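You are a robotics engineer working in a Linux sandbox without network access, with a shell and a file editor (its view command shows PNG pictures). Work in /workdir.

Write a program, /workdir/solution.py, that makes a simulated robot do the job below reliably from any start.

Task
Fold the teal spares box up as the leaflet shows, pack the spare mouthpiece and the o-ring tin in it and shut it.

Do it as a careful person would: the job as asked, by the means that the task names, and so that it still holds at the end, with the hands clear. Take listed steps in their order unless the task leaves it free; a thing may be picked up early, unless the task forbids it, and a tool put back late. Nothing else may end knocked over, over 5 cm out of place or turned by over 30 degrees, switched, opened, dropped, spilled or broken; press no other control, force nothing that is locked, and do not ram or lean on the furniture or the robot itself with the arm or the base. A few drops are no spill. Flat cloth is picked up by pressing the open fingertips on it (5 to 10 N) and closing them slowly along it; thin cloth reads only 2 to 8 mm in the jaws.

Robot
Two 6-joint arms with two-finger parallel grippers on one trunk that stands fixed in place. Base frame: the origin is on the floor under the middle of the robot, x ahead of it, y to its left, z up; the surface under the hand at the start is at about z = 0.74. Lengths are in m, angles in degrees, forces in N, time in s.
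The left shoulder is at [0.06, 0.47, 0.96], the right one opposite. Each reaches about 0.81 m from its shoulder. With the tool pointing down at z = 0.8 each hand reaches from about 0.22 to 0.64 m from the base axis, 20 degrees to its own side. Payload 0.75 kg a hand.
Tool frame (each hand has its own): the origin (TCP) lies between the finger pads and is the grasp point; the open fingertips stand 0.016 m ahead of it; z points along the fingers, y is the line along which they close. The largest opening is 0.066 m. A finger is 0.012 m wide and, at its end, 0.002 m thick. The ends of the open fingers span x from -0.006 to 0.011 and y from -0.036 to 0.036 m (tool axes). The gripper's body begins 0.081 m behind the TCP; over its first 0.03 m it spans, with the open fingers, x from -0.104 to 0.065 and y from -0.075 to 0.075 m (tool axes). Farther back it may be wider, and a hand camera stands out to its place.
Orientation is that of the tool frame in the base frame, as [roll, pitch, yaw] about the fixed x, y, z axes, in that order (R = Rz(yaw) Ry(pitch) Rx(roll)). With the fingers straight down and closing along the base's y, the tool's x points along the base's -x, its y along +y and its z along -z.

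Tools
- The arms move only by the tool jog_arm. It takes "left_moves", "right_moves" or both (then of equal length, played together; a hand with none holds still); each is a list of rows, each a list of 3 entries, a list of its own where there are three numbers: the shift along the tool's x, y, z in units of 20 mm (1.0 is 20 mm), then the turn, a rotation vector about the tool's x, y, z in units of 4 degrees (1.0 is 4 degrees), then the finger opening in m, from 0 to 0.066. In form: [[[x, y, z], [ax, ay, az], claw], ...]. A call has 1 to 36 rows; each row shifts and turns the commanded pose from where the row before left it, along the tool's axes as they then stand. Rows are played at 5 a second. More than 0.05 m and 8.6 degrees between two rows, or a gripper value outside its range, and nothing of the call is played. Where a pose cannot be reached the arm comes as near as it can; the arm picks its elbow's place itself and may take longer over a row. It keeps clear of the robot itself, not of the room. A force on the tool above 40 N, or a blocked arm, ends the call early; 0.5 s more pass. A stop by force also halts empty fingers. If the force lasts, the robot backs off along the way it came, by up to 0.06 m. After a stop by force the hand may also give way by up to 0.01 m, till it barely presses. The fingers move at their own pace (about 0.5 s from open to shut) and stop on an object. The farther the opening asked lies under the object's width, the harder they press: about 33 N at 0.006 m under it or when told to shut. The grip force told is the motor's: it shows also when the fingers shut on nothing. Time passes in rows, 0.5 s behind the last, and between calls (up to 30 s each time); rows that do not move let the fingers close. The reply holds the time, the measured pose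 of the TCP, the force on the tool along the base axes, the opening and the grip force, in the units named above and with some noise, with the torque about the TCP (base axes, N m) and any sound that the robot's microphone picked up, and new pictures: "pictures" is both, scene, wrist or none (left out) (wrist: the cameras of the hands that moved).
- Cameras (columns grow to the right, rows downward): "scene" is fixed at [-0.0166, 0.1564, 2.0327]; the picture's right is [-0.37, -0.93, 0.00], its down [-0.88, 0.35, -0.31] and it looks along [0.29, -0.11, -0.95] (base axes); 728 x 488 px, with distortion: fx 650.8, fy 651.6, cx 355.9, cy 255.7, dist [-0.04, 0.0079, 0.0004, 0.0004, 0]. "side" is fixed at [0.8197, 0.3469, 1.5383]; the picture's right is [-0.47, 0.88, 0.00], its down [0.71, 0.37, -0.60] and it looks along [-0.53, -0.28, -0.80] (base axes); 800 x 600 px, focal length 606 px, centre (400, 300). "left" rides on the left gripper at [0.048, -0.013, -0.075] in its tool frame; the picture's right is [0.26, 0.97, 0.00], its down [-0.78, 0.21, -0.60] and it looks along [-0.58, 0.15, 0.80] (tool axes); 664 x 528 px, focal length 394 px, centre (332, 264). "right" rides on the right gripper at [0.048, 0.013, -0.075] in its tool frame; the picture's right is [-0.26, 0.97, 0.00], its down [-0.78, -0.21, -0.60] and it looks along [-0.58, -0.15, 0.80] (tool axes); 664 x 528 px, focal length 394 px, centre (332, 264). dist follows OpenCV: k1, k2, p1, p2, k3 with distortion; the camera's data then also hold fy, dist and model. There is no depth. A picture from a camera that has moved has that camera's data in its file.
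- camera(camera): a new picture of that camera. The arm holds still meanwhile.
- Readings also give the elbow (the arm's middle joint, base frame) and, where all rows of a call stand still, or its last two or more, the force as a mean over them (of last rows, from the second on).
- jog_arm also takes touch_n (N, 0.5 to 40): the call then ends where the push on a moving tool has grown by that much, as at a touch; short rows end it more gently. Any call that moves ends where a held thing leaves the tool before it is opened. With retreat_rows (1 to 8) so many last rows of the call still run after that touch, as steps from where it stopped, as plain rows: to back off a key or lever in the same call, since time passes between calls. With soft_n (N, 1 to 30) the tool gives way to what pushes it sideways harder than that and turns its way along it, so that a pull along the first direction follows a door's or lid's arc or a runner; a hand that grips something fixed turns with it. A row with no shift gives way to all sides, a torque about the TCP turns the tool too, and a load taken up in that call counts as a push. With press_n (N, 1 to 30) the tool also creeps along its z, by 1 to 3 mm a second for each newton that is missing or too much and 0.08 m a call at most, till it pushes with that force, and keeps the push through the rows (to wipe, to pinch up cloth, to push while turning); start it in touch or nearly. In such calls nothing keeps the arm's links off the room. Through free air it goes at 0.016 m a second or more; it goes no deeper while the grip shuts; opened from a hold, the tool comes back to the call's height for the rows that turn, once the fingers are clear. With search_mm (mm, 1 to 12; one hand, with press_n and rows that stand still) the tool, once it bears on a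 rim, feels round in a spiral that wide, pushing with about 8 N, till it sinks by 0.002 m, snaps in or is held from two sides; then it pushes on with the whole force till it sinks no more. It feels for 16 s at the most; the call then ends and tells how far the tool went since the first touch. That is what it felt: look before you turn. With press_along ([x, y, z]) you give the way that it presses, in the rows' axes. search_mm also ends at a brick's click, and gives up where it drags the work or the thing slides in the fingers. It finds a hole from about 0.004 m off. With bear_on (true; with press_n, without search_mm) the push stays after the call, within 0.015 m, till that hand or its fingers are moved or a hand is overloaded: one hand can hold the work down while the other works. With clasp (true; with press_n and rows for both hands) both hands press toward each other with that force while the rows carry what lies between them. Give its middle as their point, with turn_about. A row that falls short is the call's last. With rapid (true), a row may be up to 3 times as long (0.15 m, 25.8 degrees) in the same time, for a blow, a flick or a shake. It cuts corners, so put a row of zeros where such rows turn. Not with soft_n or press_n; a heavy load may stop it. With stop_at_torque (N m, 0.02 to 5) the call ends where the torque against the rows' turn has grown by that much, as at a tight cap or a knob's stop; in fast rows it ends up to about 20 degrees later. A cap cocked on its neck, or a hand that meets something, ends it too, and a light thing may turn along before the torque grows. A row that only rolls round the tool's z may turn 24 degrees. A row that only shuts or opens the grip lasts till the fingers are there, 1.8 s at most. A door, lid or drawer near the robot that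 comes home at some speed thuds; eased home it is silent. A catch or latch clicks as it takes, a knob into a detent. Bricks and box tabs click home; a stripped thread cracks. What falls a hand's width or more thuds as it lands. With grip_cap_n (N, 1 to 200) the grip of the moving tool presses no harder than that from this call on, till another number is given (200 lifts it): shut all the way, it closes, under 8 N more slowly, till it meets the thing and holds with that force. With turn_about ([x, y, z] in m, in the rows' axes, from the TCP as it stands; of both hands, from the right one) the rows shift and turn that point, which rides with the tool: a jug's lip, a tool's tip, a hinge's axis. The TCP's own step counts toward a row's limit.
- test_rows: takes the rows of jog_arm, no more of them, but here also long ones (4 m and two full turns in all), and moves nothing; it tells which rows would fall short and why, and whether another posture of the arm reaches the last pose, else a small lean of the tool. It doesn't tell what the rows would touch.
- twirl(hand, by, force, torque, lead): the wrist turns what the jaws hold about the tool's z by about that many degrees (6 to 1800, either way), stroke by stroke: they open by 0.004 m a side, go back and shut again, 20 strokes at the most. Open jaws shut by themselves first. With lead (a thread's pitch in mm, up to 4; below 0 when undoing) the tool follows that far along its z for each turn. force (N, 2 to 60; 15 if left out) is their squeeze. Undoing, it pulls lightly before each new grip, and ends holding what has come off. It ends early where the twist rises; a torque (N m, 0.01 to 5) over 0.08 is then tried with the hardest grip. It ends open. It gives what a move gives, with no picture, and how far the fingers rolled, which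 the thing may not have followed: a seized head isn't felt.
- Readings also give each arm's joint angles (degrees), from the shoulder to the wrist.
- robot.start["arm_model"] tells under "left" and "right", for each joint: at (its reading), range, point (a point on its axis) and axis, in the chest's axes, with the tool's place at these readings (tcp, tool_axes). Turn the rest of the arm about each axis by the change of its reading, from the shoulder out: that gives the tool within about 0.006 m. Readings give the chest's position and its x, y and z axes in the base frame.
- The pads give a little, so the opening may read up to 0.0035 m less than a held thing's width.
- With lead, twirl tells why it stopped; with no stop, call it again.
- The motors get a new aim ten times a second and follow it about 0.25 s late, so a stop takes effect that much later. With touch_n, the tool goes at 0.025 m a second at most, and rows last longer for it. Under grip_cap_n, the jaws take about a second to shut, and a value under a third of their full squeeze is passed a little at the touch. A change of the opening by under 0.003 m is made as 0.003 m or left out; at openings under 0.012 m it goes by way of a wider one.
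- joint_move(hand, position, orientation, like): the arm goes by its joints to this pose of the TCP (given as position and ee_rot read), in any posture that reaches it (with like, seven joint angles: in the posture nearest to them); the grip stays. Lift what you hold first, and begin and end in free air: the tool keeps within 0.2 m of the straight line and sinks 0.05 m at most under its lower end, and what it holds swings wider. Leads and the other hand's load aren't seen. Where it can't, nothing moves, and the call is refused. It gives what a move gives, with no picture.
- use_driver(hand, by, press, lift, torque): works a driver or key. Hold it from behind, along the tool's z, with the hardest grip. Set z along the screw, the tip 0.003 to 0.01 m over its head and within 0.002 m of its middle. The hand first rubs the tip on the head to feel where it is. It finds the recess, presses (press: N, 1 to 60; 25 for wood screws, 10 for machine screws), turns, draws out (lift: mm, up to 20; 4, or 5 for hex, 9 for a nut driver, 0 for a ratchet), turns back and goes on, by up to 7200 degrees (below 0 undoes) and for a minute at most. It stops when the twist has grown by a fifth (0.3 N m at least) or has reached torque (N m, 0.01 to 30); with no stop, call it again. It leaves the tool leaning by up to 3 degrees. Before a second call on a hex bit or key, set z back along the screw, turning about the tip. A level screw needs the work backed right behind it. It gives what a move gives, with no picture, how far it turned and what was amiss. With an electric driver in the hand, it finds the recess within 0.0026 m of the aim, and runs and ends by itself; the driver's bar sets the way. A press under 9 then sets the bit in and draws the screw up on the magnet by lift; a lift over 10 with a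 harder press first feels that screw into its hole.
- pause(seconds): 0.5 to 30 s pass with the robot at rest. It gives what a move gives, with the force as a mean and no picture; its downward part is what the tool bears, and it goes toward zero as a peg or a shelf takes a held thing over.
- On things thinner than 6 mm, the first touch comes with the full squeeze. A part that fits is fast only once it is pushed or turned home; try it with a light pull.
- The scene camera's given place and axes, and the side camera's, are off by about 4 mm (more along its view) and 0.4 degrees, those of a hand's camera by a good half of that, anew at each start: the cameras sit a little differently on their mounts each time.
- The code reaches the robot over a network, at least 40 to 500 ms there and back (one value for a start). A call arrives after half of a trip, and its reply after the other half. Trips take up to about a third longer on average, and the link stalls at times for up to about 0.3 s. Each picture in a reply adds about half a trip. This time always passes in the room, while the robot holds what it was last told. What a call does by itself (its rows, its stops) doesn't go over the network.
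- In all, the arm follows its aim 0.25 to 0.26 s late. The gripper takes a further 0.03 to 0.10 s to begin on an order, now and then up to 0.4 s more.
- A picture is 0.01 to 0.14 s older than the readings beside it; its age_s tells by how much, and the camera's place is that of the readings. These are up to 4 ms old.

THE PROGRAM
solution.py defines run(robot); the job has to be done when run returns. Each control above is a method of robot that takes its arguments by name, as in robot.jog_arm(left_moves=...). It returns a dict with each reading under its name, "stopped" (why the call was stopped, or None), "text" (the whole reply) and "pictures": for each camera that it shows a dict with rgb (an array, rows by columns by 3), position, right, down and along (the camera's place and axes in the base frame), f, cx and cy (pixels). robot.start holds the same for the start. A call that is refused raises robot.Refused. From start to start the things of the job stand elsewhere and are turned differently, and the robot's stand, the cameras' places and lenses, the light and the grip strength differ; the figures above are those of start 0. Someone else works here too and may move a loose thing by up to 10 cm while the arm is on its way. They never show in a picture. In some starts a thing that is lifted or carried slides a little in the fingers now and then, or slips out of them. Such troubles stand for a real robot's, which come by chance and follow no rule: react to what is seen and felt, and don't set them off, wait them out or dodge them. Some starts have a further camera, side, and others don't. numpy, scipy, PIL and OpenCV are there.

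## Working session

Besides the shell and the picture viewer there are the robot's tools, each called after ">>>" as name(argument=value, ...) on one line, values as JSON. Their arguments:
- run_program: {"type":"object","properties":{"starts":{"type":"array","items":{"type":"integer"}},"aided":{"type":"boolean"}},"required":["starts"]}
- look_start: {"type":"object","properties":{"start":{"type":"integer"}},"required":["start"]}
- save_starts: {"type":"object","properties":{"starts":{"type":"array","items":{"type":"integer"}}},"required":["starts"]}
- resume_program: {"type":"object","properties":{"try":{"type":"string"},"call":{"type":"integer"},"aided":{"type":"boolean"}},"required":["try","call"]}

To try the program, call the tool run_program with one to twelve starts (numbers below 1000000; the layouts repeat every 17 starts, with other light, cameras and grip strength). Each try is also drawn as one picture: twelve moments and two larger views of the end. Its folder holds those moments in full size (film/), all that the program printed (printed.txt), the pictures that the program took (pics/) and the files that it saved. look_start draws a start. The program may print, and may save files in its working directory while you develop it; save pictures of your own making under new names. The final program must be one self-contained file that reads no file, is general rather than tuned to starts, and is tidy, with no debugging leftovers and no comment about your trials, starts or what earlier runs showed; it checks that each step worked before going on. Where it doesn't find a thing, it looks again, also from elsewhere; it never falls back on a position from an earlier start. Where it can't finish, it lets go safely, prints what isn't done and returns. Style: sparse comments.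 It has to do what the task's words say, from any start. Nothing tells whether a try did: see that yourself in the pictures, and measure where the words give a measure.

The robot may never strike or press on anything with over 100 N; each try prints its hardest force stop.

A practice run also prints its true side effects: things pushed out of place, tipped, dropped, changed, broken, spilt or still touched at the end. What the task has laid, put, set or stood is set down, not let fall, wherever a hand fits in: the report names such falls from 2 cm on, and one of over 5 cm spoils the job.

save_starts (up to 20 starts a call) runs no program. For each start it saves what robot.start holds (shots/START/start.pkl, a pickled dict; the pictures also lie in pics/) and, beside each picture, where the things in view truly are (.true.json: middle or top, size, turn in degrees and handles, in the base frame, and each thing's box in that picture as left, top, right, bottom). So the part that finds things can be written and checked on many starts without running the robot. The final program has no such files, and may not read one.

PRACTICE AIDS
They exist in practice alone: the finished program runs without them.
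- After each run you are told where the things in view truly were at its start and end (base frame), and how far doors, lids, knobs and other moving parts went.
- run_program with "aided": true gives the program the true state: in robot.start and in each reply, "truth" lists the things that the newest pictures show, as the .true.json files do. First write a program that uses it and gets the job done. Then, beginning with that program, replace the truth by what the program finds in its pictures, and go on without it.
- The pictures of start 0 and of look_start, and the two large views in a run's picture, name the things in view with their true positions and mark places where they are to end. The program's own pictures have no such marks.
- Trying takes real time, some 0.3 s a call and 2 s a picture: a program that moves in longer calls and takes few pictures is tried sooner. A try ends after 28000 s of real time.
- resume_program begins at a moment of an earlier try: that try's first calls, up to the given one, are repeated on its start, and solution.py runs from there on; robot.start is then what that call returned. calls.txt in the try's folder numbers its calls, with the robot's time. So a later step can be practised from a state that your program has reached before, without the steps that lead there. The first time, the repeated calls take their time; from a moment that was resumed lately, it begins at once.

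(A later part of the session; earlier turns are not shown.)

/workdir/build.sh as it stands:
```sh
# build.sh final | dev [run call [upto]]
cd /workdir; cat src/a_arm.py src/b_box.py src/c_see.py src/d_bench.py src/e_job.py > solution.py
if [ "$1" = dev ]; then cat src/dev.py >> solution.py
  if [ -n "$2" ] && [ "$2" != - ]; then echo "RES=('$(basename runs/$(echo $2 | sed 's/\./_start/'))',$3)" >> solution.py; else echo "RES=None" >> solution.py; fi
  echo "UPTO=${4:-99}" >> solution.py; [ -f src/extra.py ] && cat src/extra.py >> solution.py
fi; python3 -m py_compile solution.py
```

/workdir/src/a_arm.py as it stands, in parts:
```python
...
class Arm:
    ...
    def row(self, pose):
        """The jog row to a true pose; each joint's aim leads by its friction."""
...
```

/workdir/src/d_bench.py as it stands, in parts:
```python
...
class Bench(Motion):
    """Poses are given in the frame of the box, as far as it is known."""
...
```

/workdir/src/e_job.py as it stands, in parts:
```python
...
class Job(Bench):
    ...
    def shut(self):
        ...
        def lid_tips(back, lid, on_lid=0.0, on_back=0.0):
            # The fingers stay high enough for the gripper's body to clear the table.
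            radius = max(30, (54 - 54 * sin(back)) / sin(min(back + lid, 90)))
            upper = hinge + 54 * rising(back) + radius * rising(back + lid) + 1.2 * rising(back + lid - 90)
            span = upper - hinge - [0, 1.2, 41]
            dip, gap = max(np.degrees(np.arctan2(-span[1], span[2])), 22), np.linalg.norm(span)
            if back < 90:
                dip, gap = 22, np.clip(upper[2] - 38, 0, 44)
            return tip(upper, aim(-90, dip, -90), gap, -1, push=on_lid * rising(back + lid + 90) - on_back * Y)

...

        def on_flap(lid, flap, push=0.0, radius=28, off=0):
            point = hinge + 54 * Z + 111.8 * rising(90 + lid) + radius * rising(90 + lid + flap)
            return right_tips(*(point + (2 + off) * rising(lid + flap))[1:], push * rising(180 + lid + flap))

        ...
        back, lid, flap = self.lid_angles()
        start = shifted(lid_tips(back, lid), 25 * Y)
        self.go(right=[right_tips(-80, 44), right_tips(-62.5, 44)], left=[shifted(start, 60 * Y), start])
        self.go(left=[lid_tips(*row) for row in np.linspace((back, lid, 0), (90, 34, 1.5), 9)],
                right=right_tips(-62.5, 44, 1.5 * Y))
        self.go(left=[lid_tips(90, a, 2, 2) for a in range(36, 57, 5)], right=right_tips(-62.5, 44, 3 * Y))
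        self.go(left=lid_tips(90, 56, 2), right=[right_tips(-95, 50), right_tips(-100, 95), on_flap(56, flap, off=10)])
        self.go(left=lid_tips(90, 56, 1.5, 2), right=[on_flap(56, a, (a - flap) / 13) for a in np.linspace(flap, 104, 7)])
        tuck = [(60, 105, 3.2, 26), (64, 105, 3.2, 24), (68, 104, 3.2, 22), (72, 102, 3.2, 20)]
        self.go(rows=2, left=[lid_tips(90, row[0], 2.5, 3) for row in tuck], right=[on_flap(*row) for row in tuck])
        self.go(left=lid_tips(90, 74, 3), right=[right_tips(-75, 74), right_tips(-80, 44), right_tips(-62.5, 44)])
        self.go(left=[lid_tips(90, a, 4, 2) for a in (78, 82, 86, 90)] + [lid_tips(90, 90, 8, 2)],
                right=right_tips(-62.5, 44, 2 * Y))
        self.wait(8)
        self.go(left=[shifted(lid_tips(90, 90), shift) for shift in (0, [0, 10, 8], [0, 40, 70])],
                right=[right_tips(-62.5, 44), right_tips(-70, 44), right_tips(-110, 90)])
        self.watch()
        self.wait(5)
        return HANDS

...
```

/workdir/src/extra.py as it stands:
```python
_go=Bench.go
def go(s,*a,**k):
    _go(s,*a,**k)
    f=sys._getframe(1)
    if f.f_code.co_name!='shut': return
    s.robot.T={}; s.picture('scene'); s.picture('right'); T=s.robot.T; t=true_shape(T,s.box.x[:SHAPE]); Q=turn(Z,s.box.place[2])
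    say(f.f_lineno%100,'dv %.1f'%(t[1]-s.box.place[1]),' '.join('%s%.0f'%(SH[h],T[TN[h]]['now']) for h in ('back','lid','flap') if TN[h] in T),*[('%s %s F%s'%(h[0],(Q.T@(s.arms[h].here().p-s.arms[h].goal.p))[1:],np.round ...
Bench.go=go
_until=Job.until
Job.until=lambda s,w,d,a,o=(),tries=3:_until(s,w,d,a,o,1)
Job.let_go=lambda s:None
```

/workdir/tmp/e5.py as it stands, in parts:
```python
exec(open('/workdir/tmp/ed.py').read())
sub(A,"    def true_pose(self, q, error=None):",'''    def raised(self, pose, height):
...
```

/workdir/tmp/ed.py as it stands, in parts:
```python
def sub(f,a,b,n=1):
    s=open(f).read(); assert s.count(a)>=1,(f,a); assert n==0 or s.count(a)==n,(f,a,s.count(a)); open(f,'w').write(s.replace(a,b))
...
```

```bash
cd /workdir; cat src/c_see.py
```

```text
# ---------------------------------------------------------------- seeing

FINGER = np.array([[-14.0, 36.1, -20], [-1.7, 33, 16], [8.7, 33, 16], [15.8, 49, -20]])
HOUSING = np.array([-80.0, 0.0, -105.0])  # A light-coloured part on top of each hand that may hide an edge.
# An estimate with, for each panel, the counts of edge points that bear it out and that don't.
Fit = namedtuple('Fit', 'x cov agree disagree')


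def table_grid(low, high, step, height=0.0):
    xs, ys = (np.arange(a, b, step) for a, b in zip(low, high))
    return np.stack(np.broadcast_arrays(xs[:, None], ys, TABLE + height), -1)


def nudged(camera, change):
    return camera[0] + camera[1] @ change[:3], camera[1] @ spin(change[3:])


class Picture:
    def __init__(self, name, data):
        self.name = name
        self.position = 1000 * np.array(data['position'])
        self.axes = Rotation.from_matrix(np.c_[data['right'], data['down'], data['along']]).as_matrix()
        self.K = np.array([[data['f'], 0, data['cx']], [0, data.get('fy', data['f']), data['cy']], [0, 0, 1.0]])
        self.dist = np.array(data.get('dist', np.zeros(5)), float)
        colour = np.array(data['rgb'], np.float32)
        self.red, green, blue = np.moveaxis(colour, 2, 0)
        self.tint = green + blue - 2 * self.red
        self.teal = self.tint / (green + blue + 40)
        self.orange = np.minimum(self.red - green, self.red - blue - 20) / (self.red + 20)
        self.light = colour.max(2)
        self.dark = 0.2 * np.percentile(self.light, 85) + 10

    def project(self, camera, points):
        q = (points - camera[0]) @ camera[1]
        x, y = (q[..., i] / np.maximum(q[..., 2], 1.0) for i in (0, 1))
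        k1, k2, p1, p2, k3 = self.dist
        r2 = np.minimum(x * x + y * y, 2.0)
        k = 1 + r2 * (k1 + r2 * (k2 + r2 * k3))
        x, y = x * k + 2 * p1 * x * y + p2 * (r2 + 2 * x * x), y * k + p1 * (r2 + 2 * y * y) + 2 * p2 * x * y
        return np.stack([x, y], -1) * np.diag(self.K)[:2] + self.K[:2, 2]

    def across(self, camera, points, ways):
        """The points' pixels and the normals of the lines through them."""
        pixels = self.project(camera, points)
        way = self.project(camera, points + 0.1 * ways) - pixels
        return pixels, np.c_[way[:, 1], -way[:, 0]] / (np.linalg.norm(way, axis=1)[:, None] + 1e-9)

    def rays(self, camera, pixels):
        flat = cv2.undistortPoints(np.asarray(pixels, float).reshape(-1, 1, 2), self.K, self.dist)[:, 0]
        return np.c_[flat, np.ones(len(flat))] @ camera[1].T

    @staticmethod
    def sample(plane, pixels):
        return map_coordinates(plane, [pixels[..., 1] - 0.5, pixels[..., 0] - 0.5], order=1, cval=np.nan)

    def scan(self, pixels, normals, reach, *planes):
        steps = np.arange(-np.ceil(reach) - 4, np.ceil(reach) + 4.1, 0.5)
        line = pixels[:, None] + steps[None, :, None] * normals[:, None]
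        beside = normals[:, None, ::-1] * [2, -2]
        return steps, *(sum(self.sample(plane, line + k * beside) for k in (-1, 0, 1)) / 3 for plane in planes)

    @staticmethod
    def centre(steps, weight, best):
        """The weighted middle of the 6 px around each line's best step."""
        window = best[:, None] + np.arange(2, 14)
        weight = np.clip(np.nan_to_num(np.take_along_axis(weight, window, 1)), 0, None) ** 2
        return (weight * steps[window]).sum(1) / (weight.sum(1) + 1e-9)

    def box_edges(self, pixels, normals, band, reach):
        """How far along each normal the teal ends or, where a band's width is given, a brown cut edge crosses it."""
        zoom = np.maximum(band / 3, 1)
        steps, teal, light, tint = self.scan(pixels, normals * zoom[:, None], reach.max(), self.teal, self.light, self.tint)
        before, at, after = teal[:, 2:-14], teal[:, 8:-8], np.maximum(teal[:, 14:-2], teal[:, 16:])
        rim = (before - np.maximum(after, 0)) * (light[:, 16:] > 1.8 * self.dark) * (after < 0.15)
        flanks = np.minimum(teal[:, :-16], teal[:, 16:])
        cut = 1.5 * (flanks - at) * (flanks > 0.2)
        strength = np.nan_to_num(np.where(band[:, None] > 0, cut, rim)) * (light[:, 2:-14] > 0.7 * self.dark)
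        far = abs(steps[8:-8]) * (zoom / reach)[:, None]
        strength[far > 1] = 0
        best = (strength * (1 - 0.3 * far)).argmax(1)
        floor = np.take_along_axis(teal, best[:, None] + [0, 16], 1).min(1)[:, None]
        offset = np.where(band > 0, self.centre(steps, floor - teal, best), self.centre(steps + 0.25, -np.diff(tint), best))
        middle = len(steps) // 2
        visible = ((teal > 0.2) | (light > 2.2 * self.dark))[:, [middle - 8, middle + 8]].all(1)
        return offset * zoom, strength.max(1) > 0.2, visible & ((band == 0) | (band > 2))

    def mount_error(self, mount):
        """How a hand's camera sits off its mount, from the outlines of the open fingers; None if they don't show."""
        points, ways = np.array([(a + t * (b - a), s * unit(b - a)) for s in (1, -1)
                                 for a, b in zip(FINGER[:-1] * [1, s, 1], FINGER[1:] * [1, s, 1])
                                 for t in np.linspace(0.2, 0.85, 8)]).transpose(1, 0, 2)
        change = np.zeros(6)
        for reach in (28, 12, 5, 3):
            pixels, normals = self.across(nudged(mount, change), points, ways)
            steps, light = self.scan(pixels, normals, reach, self.light)
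            rise = np.nan_to_num((light[:, 12:-4] - light[:, 4:-12]) / (light[:, 4:-12] + 30))
            found = rise.max(1) > 0.5
            edges = pixels + self.centre(steps + 0.25, np.diff(light), rise.argmax(1))[:, None] * normals

            def misses(change):
                miss = ((self.project(nudged(mount, change), points) - edges) * normals).sum(1)
                return np.r_[miss * found, change / [4, 4, 4, 0.4, 0.4, 0.4]]

            change = least_squares(misses, change, loss='soft_l1').x
        return change if (abs(misses(change)[:-6][found]) < 1).sum() > 0.75 * len(points) else None

    def find_mouthpiece(self, camera, low, high):
        """The orange lump's middle and the heading of its line of symmetry."""
        grid = table_grid(low, high, 1.0, 10.0)
        mask = np.nan_to_num(self.sample(self.orange, self.project(camera, grid))) > 0.25
        count, labels, stats, middles = cv2.connectedComponentsWithStats(mask.astype(np.uint8))
        lumps = [i for i in range(1, count) if 600 < stats[i, 4] < 2400 and max(stats[i, 2:4]) < 70]
        if not lumps:
            return None
        lump = max(lumps, key=lambda i: stats[i, 4])
        middle, cells = middles[lump][::-1], np.argwhere(labels == lump)

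        def symmetry(heading):
            normal = np.array([-sin(heading), cos(heading)])
            mirrored = cells - 2 * np.outer((cells - middle) @ normal, normal)
            return map_coordinates((labels == lump) * 1.0, mirrored.T, order=1).sum()

        return np.r_[grid[0, 0, :2] + middle, max(range(-90, 90, 4), key=symmetry)]

    def find_tin(self, camera, low, high):
        """The middle of a light disc of the tin's size."""
        grid = table_grid(low, high, 1.0, 17.0)
        view = self.sample(self.red, self.project(camera, grid))
        slope = np.nan_to_num(np.gradient(cv2.GaussianBlur(np.log(view + 20), (0, 0), 1.0)))
        slope /= np.hypot(*slope) + 0.012
        score = 0
        for angle in range(0, 360, 10):
            outward = np.array([cos(angle), sin(angle)])
            fit = abs(np.tensordot(outward, slope, 1)) - abs(np.tensordot(outward[::-1] * [-1, 1], slope, 1))
            score = score + np.roll(fit, -np.round(22.3 * outward).astype(int), (0, 1)) / 36
        score *= cv2.blur((view > 2.2 * self.dark).astype(np.float32), (31, 31)) > 0.75
        best = np.unravel_index(score.argmax(), score.shape)
        return np.r_[grid[best][:2], 0] if score[best] > 0.5 else None


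class Tracker:
    """One Gaussian estimate of the box's place and hinges and of the errors of the arms and cameras."""

    def __init__(self, motion):
        self.arms = motion.arms
        spread = [5.0, 5.0, 2.0] + [0.3] * len(HINGES)
        self.errors, self.mounts, self.carried = {}, {}, {}
        for hand, arm in self.arms.items():
            self.errors[hand] = slice(len(spread), len(spread) + 12)
            spread += [1.0, 0.7, 0.7, 3.0, 3.0, 3.0] + [2.5] * 3 + [4.0] * 3
            start = Picture(hand, motion.robot.start['pictures'][hand])
            self.carried[hand] = (start.position - arm.read.p) @ arm.read.R, arm.read.R.T @ start.axes
        for name in HANDS + ('scene',):
            self.mounts[name] = slice(len(spread), len(spread) + 6)
            spread += [0.3, 0.3, 0.3, 0.1, 0.1, 0.1] if name in HANDS else [3.0, 3.0, 5.0, 0.4, 0.4, 0.4]
        self.x, self.cov = np.zeros(len(spread)), np.diag(np.square(spread))
        self.unfitted, self.locked = set(HANDS), {'top'}
        for hand, arm in self.arms.items():
            arm.error = self.x[self.errors[hand]]
            self.fit_mount(Picture(hand, motion.robot.start['pictures'][hand]))

    def fit_mount(self, picture):
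        if picture.name in self.unfitted and self.arms[picture.name].read.gap > OPEN - 1:
            change = picture.mount_error(self.carried[picture.name])
            if change is not None:
                self.x[self.mounts[picture.name]] = change
                self.unfitted.remove(picture.name)

    def __getitem__(self, hinge):
        return self.x[3 + HINGES.index(hinge)]

    @property
    def place(self):
        return self.x[:3].copy()

    def set(self, index, value, spread):
        self.x[index] = value
        self.cov[index, :] = self.cov[:, index] = 0
        self.cov[index, index] = spread ** 2

    def expect(self, angles, spread=8.0):
        for hinge, angle in angles.items():
            self.set(3 + HINGES.index(hinge), angle, spread)

    def lock(self, angles):
        self.expect(angles, 0.5)
        self.locked.update(angles)

    def moved_to(self, place, spread=5.0):
        for index, value in enumerate(place):
            self.set(index, value, spread * (1, 1, 0.4)[index])

    def age(self):
        drift = np.zeros(len(self.x))
        drift[3:SHAPE] = [0.75 * (h not in self.locked) for h in HINGES]
        for errors in self.errors.values():
            drift[errors] = [0.02] * 3 + [0.1] * 3 + [0.05] * 3 + [0.2] * 3
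        self.cov += np.diag(drift ** 2)

    def camera(self, picture, x=None):
        x = self.x if x is None else x
        p, R = picture.position, picture.axes
        if picture.name in HANDS:
            arm, (offset, axes) = self.arms[picture.name], self.carried[picture.name]
            p, R = arm.true_pose(arm.inverse(p - R @ axes.T @ offset, R @ axes.T), x[self.errors[picture.name]])
            p, R = p + R @ offset, R @ axes
        return nudged((p, R), x[self.mounts[picture.name]])

    def search(self, pictures, span):
        """Puts the box where its shape covers most teal and least else."""
        step, half = 4.0, 76
        grid = table_grid((STAND, -600), (750, 600), step)
        views = []
        for picture in pictures:
            camera = self.camera(picture)
            teal, light = (picture.sample(plane, picture.project(camera, grid))
                           for plane in (picture.teal, picture.light))
            views.append((camera[0], np.where(teal > 0.2, 1, -1 * (light > 2.2 * picture.dark)).astype(np.float32)))
        best, middle = (-np.inf, None), np.r_[self.x[:2], TABLE]
        for yaw in self.x[2] + np.arange(-span, span, 3):
            placed, score = placements(np.r_[middle[:2], yaw, self.x[3:SHAPE]]), 0
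            for eye, evidence in views:
                mask = np.zeros((2 * half + 1,) * 2, np.float32)
                for panel, R, t in zip(PANELS.values(), *placed):
                    rays = panel.outline @ R.T + t - eye
                    shadow = eye + rays * (TABLE - eye[2]) / np.minimum(rays[:, 2:], -20) - middle
                    cv2.fillConvexPoly(mask, np.round(shadow[:, 1::-1] / step + half).astype(np.int32), 1)
                kernel = 2 * mask - cv2.dilate(mask, np.ones((9, 9)))
                score = score + cv2.filter2D(evidence, -1, kernel, borderType=cv2.BORDER_CONSTANT)
            cell = np.unravel_index(score.argmax(), score.shape)
            best = max(best, (score[cell], (*grid[cell][:2], yaw)))
        self.moved_to(best[1])

    def edges(self, picture, camera, shape):
        """The rim points that should show: against the background or, as cut edges, against the box itself."""
        placed = placements(shape)
        R, t = (m[RIM_OWNER] for m in placed)
        points, ways = np.einsum('nij,nj->ni', R, RIM) + t, np.einsum('nij,nj->ni', R, RIM_WAY)
        pixels, normals = picture.across(camera, points, ways)
        depth = np.maximum((points - camera[0]) @ camera[1][:, 2], 1)
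        scale = np.maximum(picture.K[0, 0] / depth, 1.0)
        hits = np.array([first_hit(placed, camera[0], picture.rays(camera, pixels + k * scale[:, None] * normals))
                         for k in (-5.4, -3, -0.9, 0.9, 3, 5.4)])
        covered = np.isfinite(hits)
        normals[covered[3]] *= -1
        rim = (covered[1:3].all(0) & ~covered[3:].any(0)) | (covered[3:5].all(0) & ~covered[:3].any(0))
        face = R[:, :, 2] * CARD / 2
        band = abs(((picture.project(camera, points + face) - pixels) * normals).sum(1)) * 2
        inner = RIM_CUT & covered[1:5].all(0) & (hits[2:4].min(0) > depth - 3) & (hits[2:4].max(0) > depth + 8)
        inner &= (band > 1.2) & ((np.cross(ways, face) * (camera[0] - points)).sum(1) > 0)
        facing = (R[:, :, 2] * (camera[0] - points)).sum(1)
        rim &= (abs(facing) * 50 * picture.K[0, 0] > 8 * depth ** 2) | (band > 2)
        keep = (rim | inner) & (depth > 25) & (points[:, 0] > STAND)
        keep &= (abs(pixels / picture.red.shape[::-1] - 0.5) < 0.49).all(1)
        sight = (points - camera[0]) / np.linalg.norm(points - camera[0], axis=1)[:, None]
        for arm in self.arms.values():
            housing = arm.read.p + arm.read.R @ HOUSING - camera[0]
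            keep &= (np.linalg.norm(np.cross(sight, housing), axis=1) > 40) | (sight @ housing < 0)
        toward = (np.sign(facing) * rim)[:, None]
        pixels = picture.project(camera, points + toward * face)
        return [a[keep] for a in (RIM_OWNER, RIM + toward * Z * CARD / 2, pixels, normals, band * inner, scale)]

    def linearise(self, picture, z):
        """The edges, and how they move with the estimate and with this picture's own wobble (the last six of z)."""
        def view(z):
            return nudged(self.camera(picture, z), z[-6:])

        def points(z):
            R, t = placements(z[:SHAPE])
            return np.einsum('nij,nj->ni', R[owner], local) + t[owner]

        camera, index, eps = view(z), np.arange(len(z)), 0.01
        owner, local, pixels, normals, band, scale = self.edges(picture, camera, z[:SHAPE])
        J, world = np.zeros((len(owner), len(z))), points(z)
        here = picture.project(camera, world)
        for i in np.r_[:SHAPE, index[self.errors.get(picture.name, slice(0))], index[self.mounts[picture.name]],
                       index[-6:]]:
            other = z + eps * (index == i)
            there = picture.project(camera, points(other)) if i < SHAPE else picture.project(view(other), world)
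            J[:, i] = ((there - here) * normals).sum(1) / eps
        return owner, pixels, normals, band, scale, J

    def fit(self, pictures):
        n = len(self.x)
        wobbles = np.concatenate([[0.5] * 3 + [0.15] * 3 if p.name in HANDS else [0.2] * 3 + [0.02] * 3
                                  for p in pictures])
        prior = np.diag(np.r_[np.zeros(n), wobbles ** 2])
        prior[:n, :n] = self.cov
        stiffness, mean = np.linalg.inv(prior), np.r_[self.x, np.zeros(len(wobbles))]
        z = mean.copy()
        for limit in (60, 40, 25, 15, 10, 6, 4, 3):
            parts = [(np.zeros((0, len(z))), [], [], [], np.zeros(0, int), np.zeros(0, bool), np.zeros(0, bool))]
            for k, picture in enumerate(pictures):
                own = np.r_[:n, n + 6 * k:n + 6 * k + 6]
                owner, pixels, normals, band, scale, J = self.linearise(picture, z[own])
                if len(J):
                    spread = np.sqrt(((J @ prior[np.ix_(own, own)]) * J).sum(1))
                    reach = np.maximum(np.clip(3 * spread + 2, 3, limit), 1.2 * scale)
                    miss, found, visible = picture.box_edges(pixels, normals, band, reach)
                    parts.append((J @ np.eye(len(z))[own], miss, reach, scale, owner, found, visible))
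            J, miss, reach, scale, owner, found, visible = map(np.concatenate, zip(*parts))
            step, noise = np.zeros(len(z)), np.maximum(reach / 4, 0.8)
            for _ in range(4):
                weight = found / (noise ** 2 + (miss - J @ step) ** 2) * noise / (noise + abs(miss - J @ step) / 2)
                total = stiffness + (J.T * weight) @ J
                step = np.linalg.solve(total, J.T @ (weight * miss) + stiffness @ (mean - z))
            z += step
        agree = found & (abs(miss - J @ step) < np.maximum(1.5, 0.75 * scale))
        counts = (np.bincount(owner[chosen], minlength=len(PANELS)) for chosen in (agree, visible & ~agree))
        return Fit(z[:n], np.linalg.inv(total)[:n, :n], *counts)

    def supposing(self, pictures, angles, shift):
        """The fit if the hinges stand near these angles and the box has slid by about that much."""
        x, cov = self.x.copy(), self.cov.copy()
        self.cov[:3, :3] += np.diag(np.square([shift, shift, shift / 2]))
        self.expect(angles)
        fit = self.fit(pictures)
        self.x[:], self.cov = x, cov
        return fit

    def update(self, pictures, outcomes=()):
        """Keeps the outcome (hinge angles) that fits best, with the box moved as little as need be."""
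        for picture in pictures:
            self.fit_mount(picture)
        self.age()
        trials = []
        for shift, handicap in ((1.0, 0), (4.0, 8), (15.0, 16)):
            for angles in outcomes or [{}]:
                fit = self.supposing(pictures, angles, shift)
                trials.append((fit.agree.sum() - fit.disagree.sum() - handicap, fit, angles, shift))
            _, best, angles, shift = max(trials, key=lambda trial: trial[0])
            if best.disagree.sum() < 0.2 * best.agree.sum():
                break
        for i, hinge in enumerate(HINGES, 1):
            if outcomes and hinge not in self.locked and best.disagree[i] > max(best.agree[i], 10):
                for other in [{**angles, hinge: best.x[2 + i] + change} for change in (-36, -18, 18, 36)]:
                    fit = self.supposing(pictures, other, shift)
                    if fit.agree.sum() > best.agree.sum() + 12 and fit.disagree.sum() < best.disagree.sum():
                        best, angles = fit, other
        if best.agree.sum() < max(20, 2 * best.disagree.sum()):
            return False
        self.x[:], self.cov = best.x, best.cov
        for arm in self.arms.values():
            arm.goal = Pose(*arm.true_pose(arm.joints), *arm.goal[2:])
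        return True
```

```bash
cd /workdir; cat src/dev.py; cat tmp/ed.py
```

```text
# ======== development only
import pickle, copy, os, sys, time
np.set_printoptions(precision=1, suppress=True, linewidth=200)
TN={'front':'front wall','top':'wall top','inner':'inner wall','back':'back wall','lid':'lid','flap':'lid flap'}
for _s,_n in(('+','right'),('-','left')):
    TN.update({'side'+_s:_n+' side','front ear'+_s:_n+' front ear','back ear'+_s:_n+' back ear','wing'+_s:_n+' lid wing'})
SH={'front':'FW','top':'WT','inner':'IW','back':'BW','lid':'LID','flap':'FL','side+':'S+','side-':'S-','front ear+':'F+','front ear-':'F-','back ear+':'B+','back ear-':'B-','wing+':'W+','wing-':'W-'}
PIV={'front':(0,-59.6),'back':(0,59.6),'side-':(-81,0),'side+':(81,0),'lid':(0,113.7),'flap':(0,225.5),'top':(0,-113.7),'inner':(0,-118.3),'wing-':(-77.5,170.1),'wing+':(77.5,170.1)}
def things(r):
    t=r.get('truth') or []
    if isinstance(t,dict): t=t['things']
    return {x['name'].replace('teal spares box','').strip():x for x in t}
def true_shape(T,old):
    s=np.array(old,float)
    for i,h in enumerate(HINGES):
        if TN[h] in T: s[3+i]=T[TN[h]]['now']
    if '' in T: s[2]=T['']['yaw'] if abs(T['']['yaw']-s[2])>2 else s[2]
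    N=list(PANELS); free=[0,1,2]+[3+HINGES.index(h) for h in('back','lid','front','top') if TN[h] not in T]; s0=s.copy()
    def res(z):
        q=s0.copy(); q[free]=z; R,t=placements(q); o=[(z-s0[free])*.02]
        for h,p in PIV.items():
            if TN[h] in T: k=N.index(h); o.append((R[k]@np.r_[p,0]+t[k]-1000*np.array(T[TN[h]]['pivot']))*[1,1,.5])
        if '' in T: o+=[q[:2]-1000*np.array(T['']['centre'][:2]),[(q[2]-T['']['yaw'])*.8]]
        return np.concatenate(o)
    s[free]=least_squares(res,s[free]).x
    return s
LOG=open('log.txt','w')
def log(*a): print(*a,file=LOG,flush=True)
_print=print
def say(*a): _print(*a); log(*a)
class Count:
    def __init__(s,robot,n=0): s._r=robot; s.n=n; s.start=robot.start; s.Refused=robot.Refused; s.T={}; s.pics=0
    def __getattr__(s,k):
        if k.startswith('_'): raise AttributeError(k)
        f=getattr(s._r,k)
        def g(**kw):
            s.n+=1; r=f(**kw)
            if k=='camera': s.T.update(things(r)); s.pics+=1
            else:
                for l in r['text'].split('\n'):
                    if not l.startswith(('time_s','left_','right_','chest','left joints','right joints','stop')): log('   #%d TEXT'%s.n,l[:200])
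                if r.get('stopped'): log('   #%d STOP'%s.n,r['stopped'][:90])
            return r
        return g
_fit=Tracker.fit
def fit(s,pictures):
    r=_fit(s,pictures); s.counts=getattr(s,'counts',[])+['%d/%d'%(r.agree.sum(),r.disagree.sum())]; return r
Tracker.fit=fit
def freeze(j):
    return copy.deepcopy(dict(arms={h:{k:tuple(v) if isinstance(v,Pose) else v for k,v in a.__dict__.items()} for h,a in j.arms.items()},box={k:v for k,v in j.box.__dict__.items() if k!='arms'},
        job={k:v for k,v in j.__dict__.items() if k not in('arms','box','robot','reply','snaps','looks','steps')}))
def thaw(j,d):
    j.__dict__.update(d['job']); j.__dict__.pop('latched',0); j.box.__dict__.update(d['box'])
    for h,a in j.arms.items():
        a.__dict__.update(d['arms'][h]); a.goal=Pose(*a.goal); a.read=Pose(*a.read); a.error=j.box.x[j.box.errors[h]]
class Dev(Job):
    def look(s,*hands,outcomes=(),**kw):
        s.robot.T={}; s.box.counts=[]; pre=dict(state=freeze(s),hands=hands,outcomes=outcomes,first=s.robot.n+1); ok='FAIL '
        try: super().look(*hands,outcomes=outcomes,**kw); ok=''
        finally:
            x,sd=s.box.x[:SHAPE],np.sqrt(np.diag(s.box.cov))[:SHAPE]; old=s.__dict__.get('shown',np.zeros(SHAPE))
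            t=true_shape(s.robot.T,x) if s.robot.T else x.copy(); e=x-t
            txt='[%.0f %.0f %.1f]'%tuple(t[:3])+(' e(%.1f %.1f %.1f)'%tuple(e[:3]) if s.robot.T else '')
            for i,h in enumerate(HINGES,3):
                if abs(t[i]-old[i])>=1.5 or abs(e[i])>=2 or sd[i]>2.5: txt+=' %s%.0f'%(SH[h],t[i])+('(%+.0f)'%e[i] if abs(e[i])>=1 else '')+('~%.0f'%sd[i] if sd[i]>2.5 else ''); old[i]=t[i]
            s.shown=old; fr=sys._getframe(1)
            while fr.f_code.co_name in('check','approach','get_ready','look_round'): fr=fr.f_back
            log('#%d %s%s %s'%(s.robot.n,ok,'>' if fr.f_code.co_name=='until' else fr.f_code.co_name,''.join(h[0] for h in hands)),txt,'n%d'%len(s.box.counts),max(s.box.counts or ['0/0'],key=lambda c:eval(c.replace('/','-'))))
            pre['true']=t; pre['last']=s.robot.n; s.looks.append(pre); pickle.dump(s.looks,open('looks.pkl','wb'))
    def spot(s,item,camera,near=None):
        s.robot.T={}; r=super().spot(item,camera,near); t=s.robot.T.get({'tin':'o-ring tin','mouthpiece':'spare mouthpiece'}[item])
        log('#%d spot'%s.robot.n,item,camera,r,'' if t is None or r is None else 'e%s'%(r-np.r_[1000*np.array(t['centre'][:2]),t['yaw']+90 if item!='tin' else 0]),'' if r is not None or t is None else 'MISSED %s'%t['centre'])
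        return r
    def until(s,what,done,act,outcomes=(),tries=3):
        n=[0]
        def act2():
            n[0]+=1
            try: return act()
            except Failed as e: log('#%d FAILED'%s.robot.n,what,e); raise
        try: super().until(what,done,act2,outcomes,tries)
        finally:
            if n[0]>1: s.retries.append('%s x%d'%(what,n[0]))
        if n[0]: s.mark(what)
    def mark(s,what):
        s.snaps[s.robot.n]=freeze(s); pickle.dump(s.snaps,open('snaps.pkl','wb')); log('MARK',what,s.robot.n)
    def at(s,h,finger=0,across=3.5):
        a=s.arms[h];p=a.here();Q=turn(Z,s.box.place[2])
        return '%s tip %s off %s F %s o%.1f'%(h[0],Q.T@(p.p+p.R@[across,finger*p.gap/2,16]-np.r_[s.box.place[:2],TABLE]),Q.T@(p.p-a.goal.p),np.round(Q.T@a.force).astype(int),p.gap)
_run=run
def run(robot):
    global Job
    c=Count(robot,RES[1] if RES else 0); t0=time.time()
    if RES: c.start=pickle.load(open('/workdir/shots/0/start.pkl','rb'))
    j=Dev(c); j.snaps={}; j.looks=[]; j.retries=[]; j.stage=0
    if RES:
        sn=pickle.load(open('/workdir/runs/%s/snaps.pkl'%RES[0],'rb')); thaw(j,sn[RES[1]]); j.snaps={k:v for k,v in sn.items() if k<=RES[1]}
    steps=j.steps()
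    def wrap(i,f):
        def g(): f(); j.stage=i+1; j.mark('STEP %d'%i)
        return g
    j.steps=lambda:[(w,wrap(i,f)) for i,(w,f) in enumerate(steps) if j.stage<=i<=UPTO]
    Job=lambda robot:j
    _run(c); say('retries:',j.retries,'calls',c.n,'pics',c.pics,'real %.0fs cpu %.0fs'%(time.time()-t0,time.process_time()),time.strftime('%H:%M:%S',time.gmtime(t0)))
def sub(f,a,b,n=1):
    s=open(f).read(); assert s.count(a)>=1,(f,a); assert n==0 or s.count(a)==n,(f,a,s.count(a)); open(f,'w').write(s.replace(a,b))
def between(f,a,b,new):
    s=open(f).read(); i=s.index(a); j=s.index(b,i) if b else len(s); open(f,'w').write(s[:i]+new+s[j:])
A,B,C,D,E=['/workdir/src/%s.py'%n for n in('a_arm','b_box','c_see','d_bench','e_job')]; DEV='/workdir/src/dev.py'
```

>>> resume_program(try="053_start1", call=445, aided=true)

```text
start 1: the program ran to its end; ended at 1100 s after 39 calls; force stops 0; side effects: none; picture: runs/054_start1/film.png
truly, at the start (base frame, m): teal spares box middle [0.298, 0.014, 0.741], turned 23.0 degrees; spare mouthpiece middle [0.315, 0.303, 0.749], turned 6.0 degrees; teal spares box inside top [0.297, 0.015, 0.742], turned 23.0 degrees; o-ring tin middle [0.345, -0.227, 0.748], turned -112.0 degrees; teal spares box inner wall middle [0.355, -0.119, 0.741], turned to -0.0 degrees (shut 90.0, open 0.0); teal spares box wall top middle [0.344, -0.092, 0.741], turned to -0.0 degrees (shut 90.0, open 0.0); teal spares box front wall middle [0.332, -0.065, 0.741], turned to -0.0 degrees (shut 90.0, open 0.0); teal spares box right back ear middle [0.362, 0.136, 0.741], turned to 0.0 degrees (shut 90.0, open 0.0); teal spares box right lid wing middle [0.318, 0.212, 0.741], turned to 0.0 degrees (shut 90.0, open 0.0);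 teal spares box back wall middle [0.263, 0.094, 0.741], turned to -0.0 degrees (shut 90.0, open 0.0); teal spares box lid middle [0.23, 0.17, 0.741], turned to -0.0 degrees (shut 90.0, open 0.0); teal spares box left front ear middle [0.233, -0.108, 0.741], turned to -0.0 degrees (shut 90.0, open 0.0); teal spares box right front ear middle [0.431, -0.022, 0.741], turned to -0.0 degrees (shut 90.0, open 0.0); teal spares box right side middle [0.397, 0.057, 0.741], turned to -0.0 degrees (shut 90.0, open 0.0); teal spares box lid flap middle [0.199, 0.243, 0.741], turned to -0.0 degrees (shut 90.0, open 0.0); teal spares box left side middle [0.198, -0.028, 0.741], turned to -0.0 degrees (shut 90.0, open 0.0)
truly, at the end (base frame, m): teal spares box middle [0.349, -0.036, 0.741], turned 0.0 degrees; spare mouthpiece middle [0.307, -0.03, 0.763], turned -2.0 degrees; teal spares box inside top [0.349, -0.034, 0.742], turned 0.0 degrees; o-ring tin middle [0.368, -0.033, 0.75], turned -112.0 degrees; teal spares box wall top middle [0.349, -0.093, 0.795], turned to 91.4 degrees (shut 90.0, open 0.0); teal spares box front wall middle [0.348, -0.095, 0.768], turned to 89.5 degrees (shut 90.0, open 0.0); teal spares box inner wall middle [0.349, -0.09, 0.768], turned to 87.9 degrees (shut 90.0, open 0.0); teal spares box left front ear middle [0.297, -0.093, 0.768], turned to 89.6 degrees (shut 90.0, open 0.0); teal spares box right front ear middle [0.4, -0.093, 0.768], turned to 89.6 degrees (shut 90.0, open 0.0); teal spares box lid flap middle [0.35, 0.034, 0.902], turned to 70.4 degrees (shut 90.0, open 0.0); teal spares box lid middle [0.35, 0.057, 0.838], turned to 41.2 degrees (shut 90.0, open 0.0); teal spares box left lid wing middle [0.272, 0.038, 0.841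], turned to 90.4 degrees (shut 90.0, open 0.0); teal spares box left side middle [0.268, -0.035, 0.768], turned to 89.9 degrees (shut 90.0, open 0.0); teal spares box right side middle [0.43, -0.036, 0.768], turned to 90.0 degrees (shut 90.0, open 0.0); teal spares box right lid wing middle [0.427, 0.037, 0.841], turned to 90.0 degrees (shut 90.0, open 0.0); teal spares box left back ear middle [0.297, 0.023, 0.768], turned to 89.0 degrees (shut 90.0, open 0.0)
truly, parts that move: teal spares box inner wall turns from 90 (shut) to 0 (open) degrees: -0 at the start, -0 to 107.6 on the way, 87.9 at the end; teal spares box wall top turns from 90 (shut) to 0 (open) degrees: -0 at the start, -0.8 to 101.6 on the way, 91.4 at the end; teal spares box front wall turns from 90 (shut) to 0 (open) degrees: -0 at the start, -3 to 90.6 on the way, 89.5 at the end; teal spares box right back ear turns from 90 (shut) to 0 (open) degrees: 0 at the start, -21.6 to 149.8 on the way, 89.1 at the end; teal spares box right lid wing turns from 90 (shut) to 0 (open) degrees: 0 at the start, 0 to 151.4 on the way, 90 at the end; teal spares box back wall turns from 90 (shut) to 0 (open) degrees: -0 at the start, -1.2 to 90.9 on the way, 50.1 at the end; teal spares box lid turns from 90 (shut) to 0 (open) degrees: -0 at the start, -0.5 to 71.4 on the way, 41.2 at the end; teal spares box left front ear turns from 90 (shut) to 0 (open) degrees: -0 at the start, -27.8 to 149.1 on the way, 89.6 at the end
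90 dv 1.6 BW19 LID28 FL57 l [-2.6  1.6] F[2 2] r [-0.1  0.4] F[-2  1]
91 dv 2.7 BW90 LID34 FL57 l [-1.5  0.1] F[3 0] r [2.8 1.2] F[-4  0]
93 dv 3.3 BW90 LID58 FL57 l [-1.3 -2.7] F[ 4 -1] r [3.4 1.9] F[-3  0]
94 dv 2.3 BW90 LID58 FL57 l [-1.2 -3. ] F[-2  0] r [ 0.  -4.1] F[-1 -1]
95 dv -2.2 BW90 LID53 FL114 l [-6.  0.] F[ 1 -2] r [2.9 0.3] F[-4  1]
97 dv -5.0 BW90 LID62 FL122 l [-6.6  2.7] F[3 0] r [4.5 0.6] F[-1  2]
98 dv -2.1 BW91 LID71 FL87 l [-1.3 -2.1] F[5 5] r [-6.6 -0.6] F[-9  5]
99 dv -1.9 BW91 LID71 FL88 l [1.2 5.9] F[ 8 19] r [-5.7 -0.6] F[-11   3]
2 dv -24.7 BW50 LID41 FL70 l [ 1.3 -2.5] F[-3 -2] r [-0.4 -3.5] F[ 2 -2]
Stopped: could not shut the lid. Not done: shut the lid.
retries: ['lift a side wall x2', 'latch the front wall x2'] calls 484 pics 23 real 114s cpu 9s 06:08:14
```

```bash
cd /workdir
python3 - <<'E'
exec(open('/workdir/tmp/ed.py').read())
sub(E,"radius = max(30, (54","radius = max(40, (54")
sub(E,"np.clip(upper[2] - 38, 0, 44)","np.clip(upper[2] - 38, 0, 50)")
sub(E,"def on_flap(lid, flap, push=0.0, radius=28, off=0):","def on_flap(lid, flap, push=0.0, radius=24, off=0):")
sub(E,"""        tuck = [(60, 105, 3.2, 26), (64, 105, 3.2, 24), (68, 104, 3.2, 22), (72, 102, 3.2, 20)]
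        self.go(rows=2, left=[lid_tips(90, row[0], 2.5, 3) for row in tuck], right=[on_flap(*row) for row in tuck])
        self.go(left=lid_tips(90, 74, 3), right=""","""        tuck = [(60, 105, 3.4, 24), (64, 105, 3.4, 24), (68, 104, 3.4, 23), (72, 102, 3.4, 22), (75, 100, 3.2, 21)]
        self.go(rows=2, left=[lid_tips(90, row[0], 4, 2) for row in tuck], right=[on_flap(*row) for row in tuck])
        self.go(left=lid_tips(90, 76, 4), right=""")
sub(E,"for a in (78, 82, 86, 90)]","for a in (79, 83, 87, 90)]")
E
cat >> src/extra.py <<'E'
BIAS=dict(v=0,lw=0,rw=0,rv=0)
_check=Bench.check
def check(s,*a):
    _check(s,*a)
    if sys._getframe(1).f_code.co_name=='shut':
        s.box.x[1]+=BIAS['v']; s.arms['left'].error[11]-=BIAS['lw']; s.arms['right'].error[11]-=BIAS['rw']; s.arms['right'].error[10]-=BIAS['rv']
Bench.check=check
E
sh build.sh dev 053.1 445
```

```text
(no output)
```

>>> resume_program(try="053_start1", call=445, aided=true)

```text
start 1: the program ran to its end; ended at 1100 s after 39 calls; force stops 0; side effects: none; picture: runs/055_start1/film.png
truly, at the start (base frame, m): teal spares box middle [0.298, 0.014, 0.741], turned 23.0 degrees; spare mouthpiece middle [0.315, 0.303, 0.749], turned 6.0 degrees; teal spares box inside top [0.297, 0.015, 0.742], turned 23.0 degrees; o-ring tin middle [0.345, -0.227, 0.748], turned -112.0 degrees; teal spares box inner wall middle [0.355, -0.119, 0.741], turned to -0.0 degrees (shut 90.0, open 0.0); teal spares box wall top middle [0.344, -0.092, 0.741], turned to -0.0 degrees (shut 90.0, open 0.0); teal spares box front wall middle [0.332, -0.065, 0.741], turned to -0.0 degrees (shut 90.0, open 0.0); teal spares box right back ear middle [0.362, 0.136, 0.741], turned to 0.0 degrees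 (shut 90.0, open 0.0); teal spares box right lid wing middle [0.318, 0.212, 0.741], turned to 0.0 degrees (shut 90.0, open 0.0); teal spares box back wall middle [0.263, 0.094, 0.741], turned to -0.0 degrees (shut 90.0, open 0.0); teal spares box lid middle [0.23, 0.17, 0.741], turned to -0.0 degrees (shut 90.0, open 0.0); teal spares box left front ear middle [0.233, -0.108, 0.741], turned to -0.0 degrees (shut 90.0, open 0.0); teal spares box right front ear middle [0.431, -0.022, 0.741], turned to -0.0 degrees (shut 90.0, open 0.0); teal spares box right side middle [0.397, 0.057, 0.741], turned to -0.0 degrees (shut 90.0, open 0.0); teal spares box lid flap middle [0.199, 0.243, 0.741], turned to -0.0 degrees (shut 90.0, open 0.0); teal spares box left side middle [0.198, -0.028, 0.741], turned to -0.0 degrees (shut 90.0, open 0.0)
truly, at the end (base frame, m): teal spares box middle [0.348, -0.009, 0.741], turned -1.0 degrees; spare mouthpiece middle [0.307, -0.003, 0.763], turned -3.0 degrees; teal spares box inside top [0.348, -0.008, 0.742], turned -1.0 degrees; o-ring tin middle [0.367, -0.007, 0.75], turned -113.0 degrees; teal spares box wall top middle [0.347, -0.067, 0.795], turned to 91.4 degrees (shut 90.0, open 0.0); teal spares box front wall middle [0.347, -0.069, 0.768], turned to 89.5 degrees (shut 90.0, open 0.0); teal spares box lid flap middle [0.347, -0.061, 0.771], turned to 87.3 degrees (shut 90.0, open 0.0); teal spares box inner wall middle [0.347, -0.064, 0.768], turned to 87.9 degrees (shut 90.0, open 0.0); teal spares box lid middle [0.348, -0.004, 0.795], turned to 92.6 degrees (shut 90.0, open 0.0); teal spares box right lid wing middle [0.426, -0.008, 0.775], turned to 89.9 degrees (shut 90.0, open 0.0); teal spares box left lid wing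 middle [0.271, -0.005, 0.775], turned to 90.3 degrees (shut 90.0, open 0.0); teal spares box right side middle [0.429, -0.011, 0.768], turned to 89.9 degrees (shut 90.0, open 0.0); teal spares box left side middle [0.267, -0.008, 0.768], turned to 89.9 degrees (shut 90.0, open 0.0); teal spares box back wall middle [0.349, 0.051, 0.768], turned to 87.8 degrees (shut 90.0, open 0.0); teal spares box left back ear middle [0.297, 0.049, 0.768], turned to 89.5 degrees (shut 90.0, open 0.0); teal spares box right back ear middle [0.402, 0.047, 0.768], turned to 89.5 degrees (shut 90.0, open 0.0)
truly, parts that move: teal spares box inner wall turns from 90 (shut) to 0 (open) degrees: -0 at the start, -0 to 87.9 on the way, 87.9 at the end; teal spares box wall top turns from 90 (shut) to 0 (open) degrees: -0 at the start, -0 to 91.4 on the way, 91.4 at the end; teal spares box front wall turns from 90 (shut) to 0 (open) degrees: -0 at the start, -0 to 90.4 on the way, 89.5 at the end; teal spares box right back ear turns from 90 (shut) to 0 (open) degrees: 0 at the start, 0 to 90 on the way, 89.5 at the end; teal spares box right lid wing turns from 90 (shut) to 0 (open) degrees: 0 at the start, 0 to 90 on the way, 89.9 at the end; teal spares box back wall turns from 90 (shut) to 0 (open) degrees: -0 at the start, -0 to 90.4 on the way, 87.8 at the end; teal spares box lid turns from 90 (shut) to 0 (open) degrees: -0 at the start, -0 to 93 on the way, 92.6 at the end; teal spares box left front ear turns from 90 (shut) to 0 (open) degrees: -0 at the start, -0 to 89.6 on the way, 89.6 at the end
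90 dv 1.6 BW19 LID28 FL57 l [-2.1  1.7] F[2 2] r [-0.2  0.9] F[-2  1]
91 dv 3.1 BW90 LID35 FL57 l [-0.8 -2.4] F[ 2 -2] r [3.1 1.8] F[-3  0]
93 dv 2.7 BW90 LID57 FL57 l [-1.5 -2.1] F[ 4 -1] r [2.8 1.3] F[-4  0]
94 dv 1.9 BW90 LID57 FL57 l [-0.7 -2.9] F[-2 -1] r [-1.5 -2.4] F[ 0 -2]
95 dv -3.5 BW89 LID55 FL116 l [-6.  -0.2] F[ 2 -1] r [ 1.7 -0. ] F[-5  2]
97 dv -3.9 BW89 LID72 FL122 l [-5.5  0.4] F[4 3] r [4. 1.] F[-1  2]
98 dv -0.1 BW89 LID78 FL98 l [-2.2 -2.7] F[2 2] r [-1.  -1.2] F[-2  2]
99 dv 3.1 BW90 LID93 FL87 l [ 0.9 -4.3] F[ 1 10] r [3.  0.1] F[-3  0]
2 dv 1.4 BW88 LID93 FL87 l [-0.1 -2.2] F[-4 -1] r [ 0.5 -2.9] F[ 2 -3]
The box is folded, packed and shut.
retries: ['lift a side wall x2', 'latch the front wall x2'] calls 484 pics 23 real 131s cpu 4s 06:11:57
```

```bash
cd /workdir; sed -i "s/^BIAS=.*/BIAS=dict(v=4,lw=5,rw=4,rv=2)/" src/extra.py; sh build.sh dev 053.1 445
```

```text
(no output)
```

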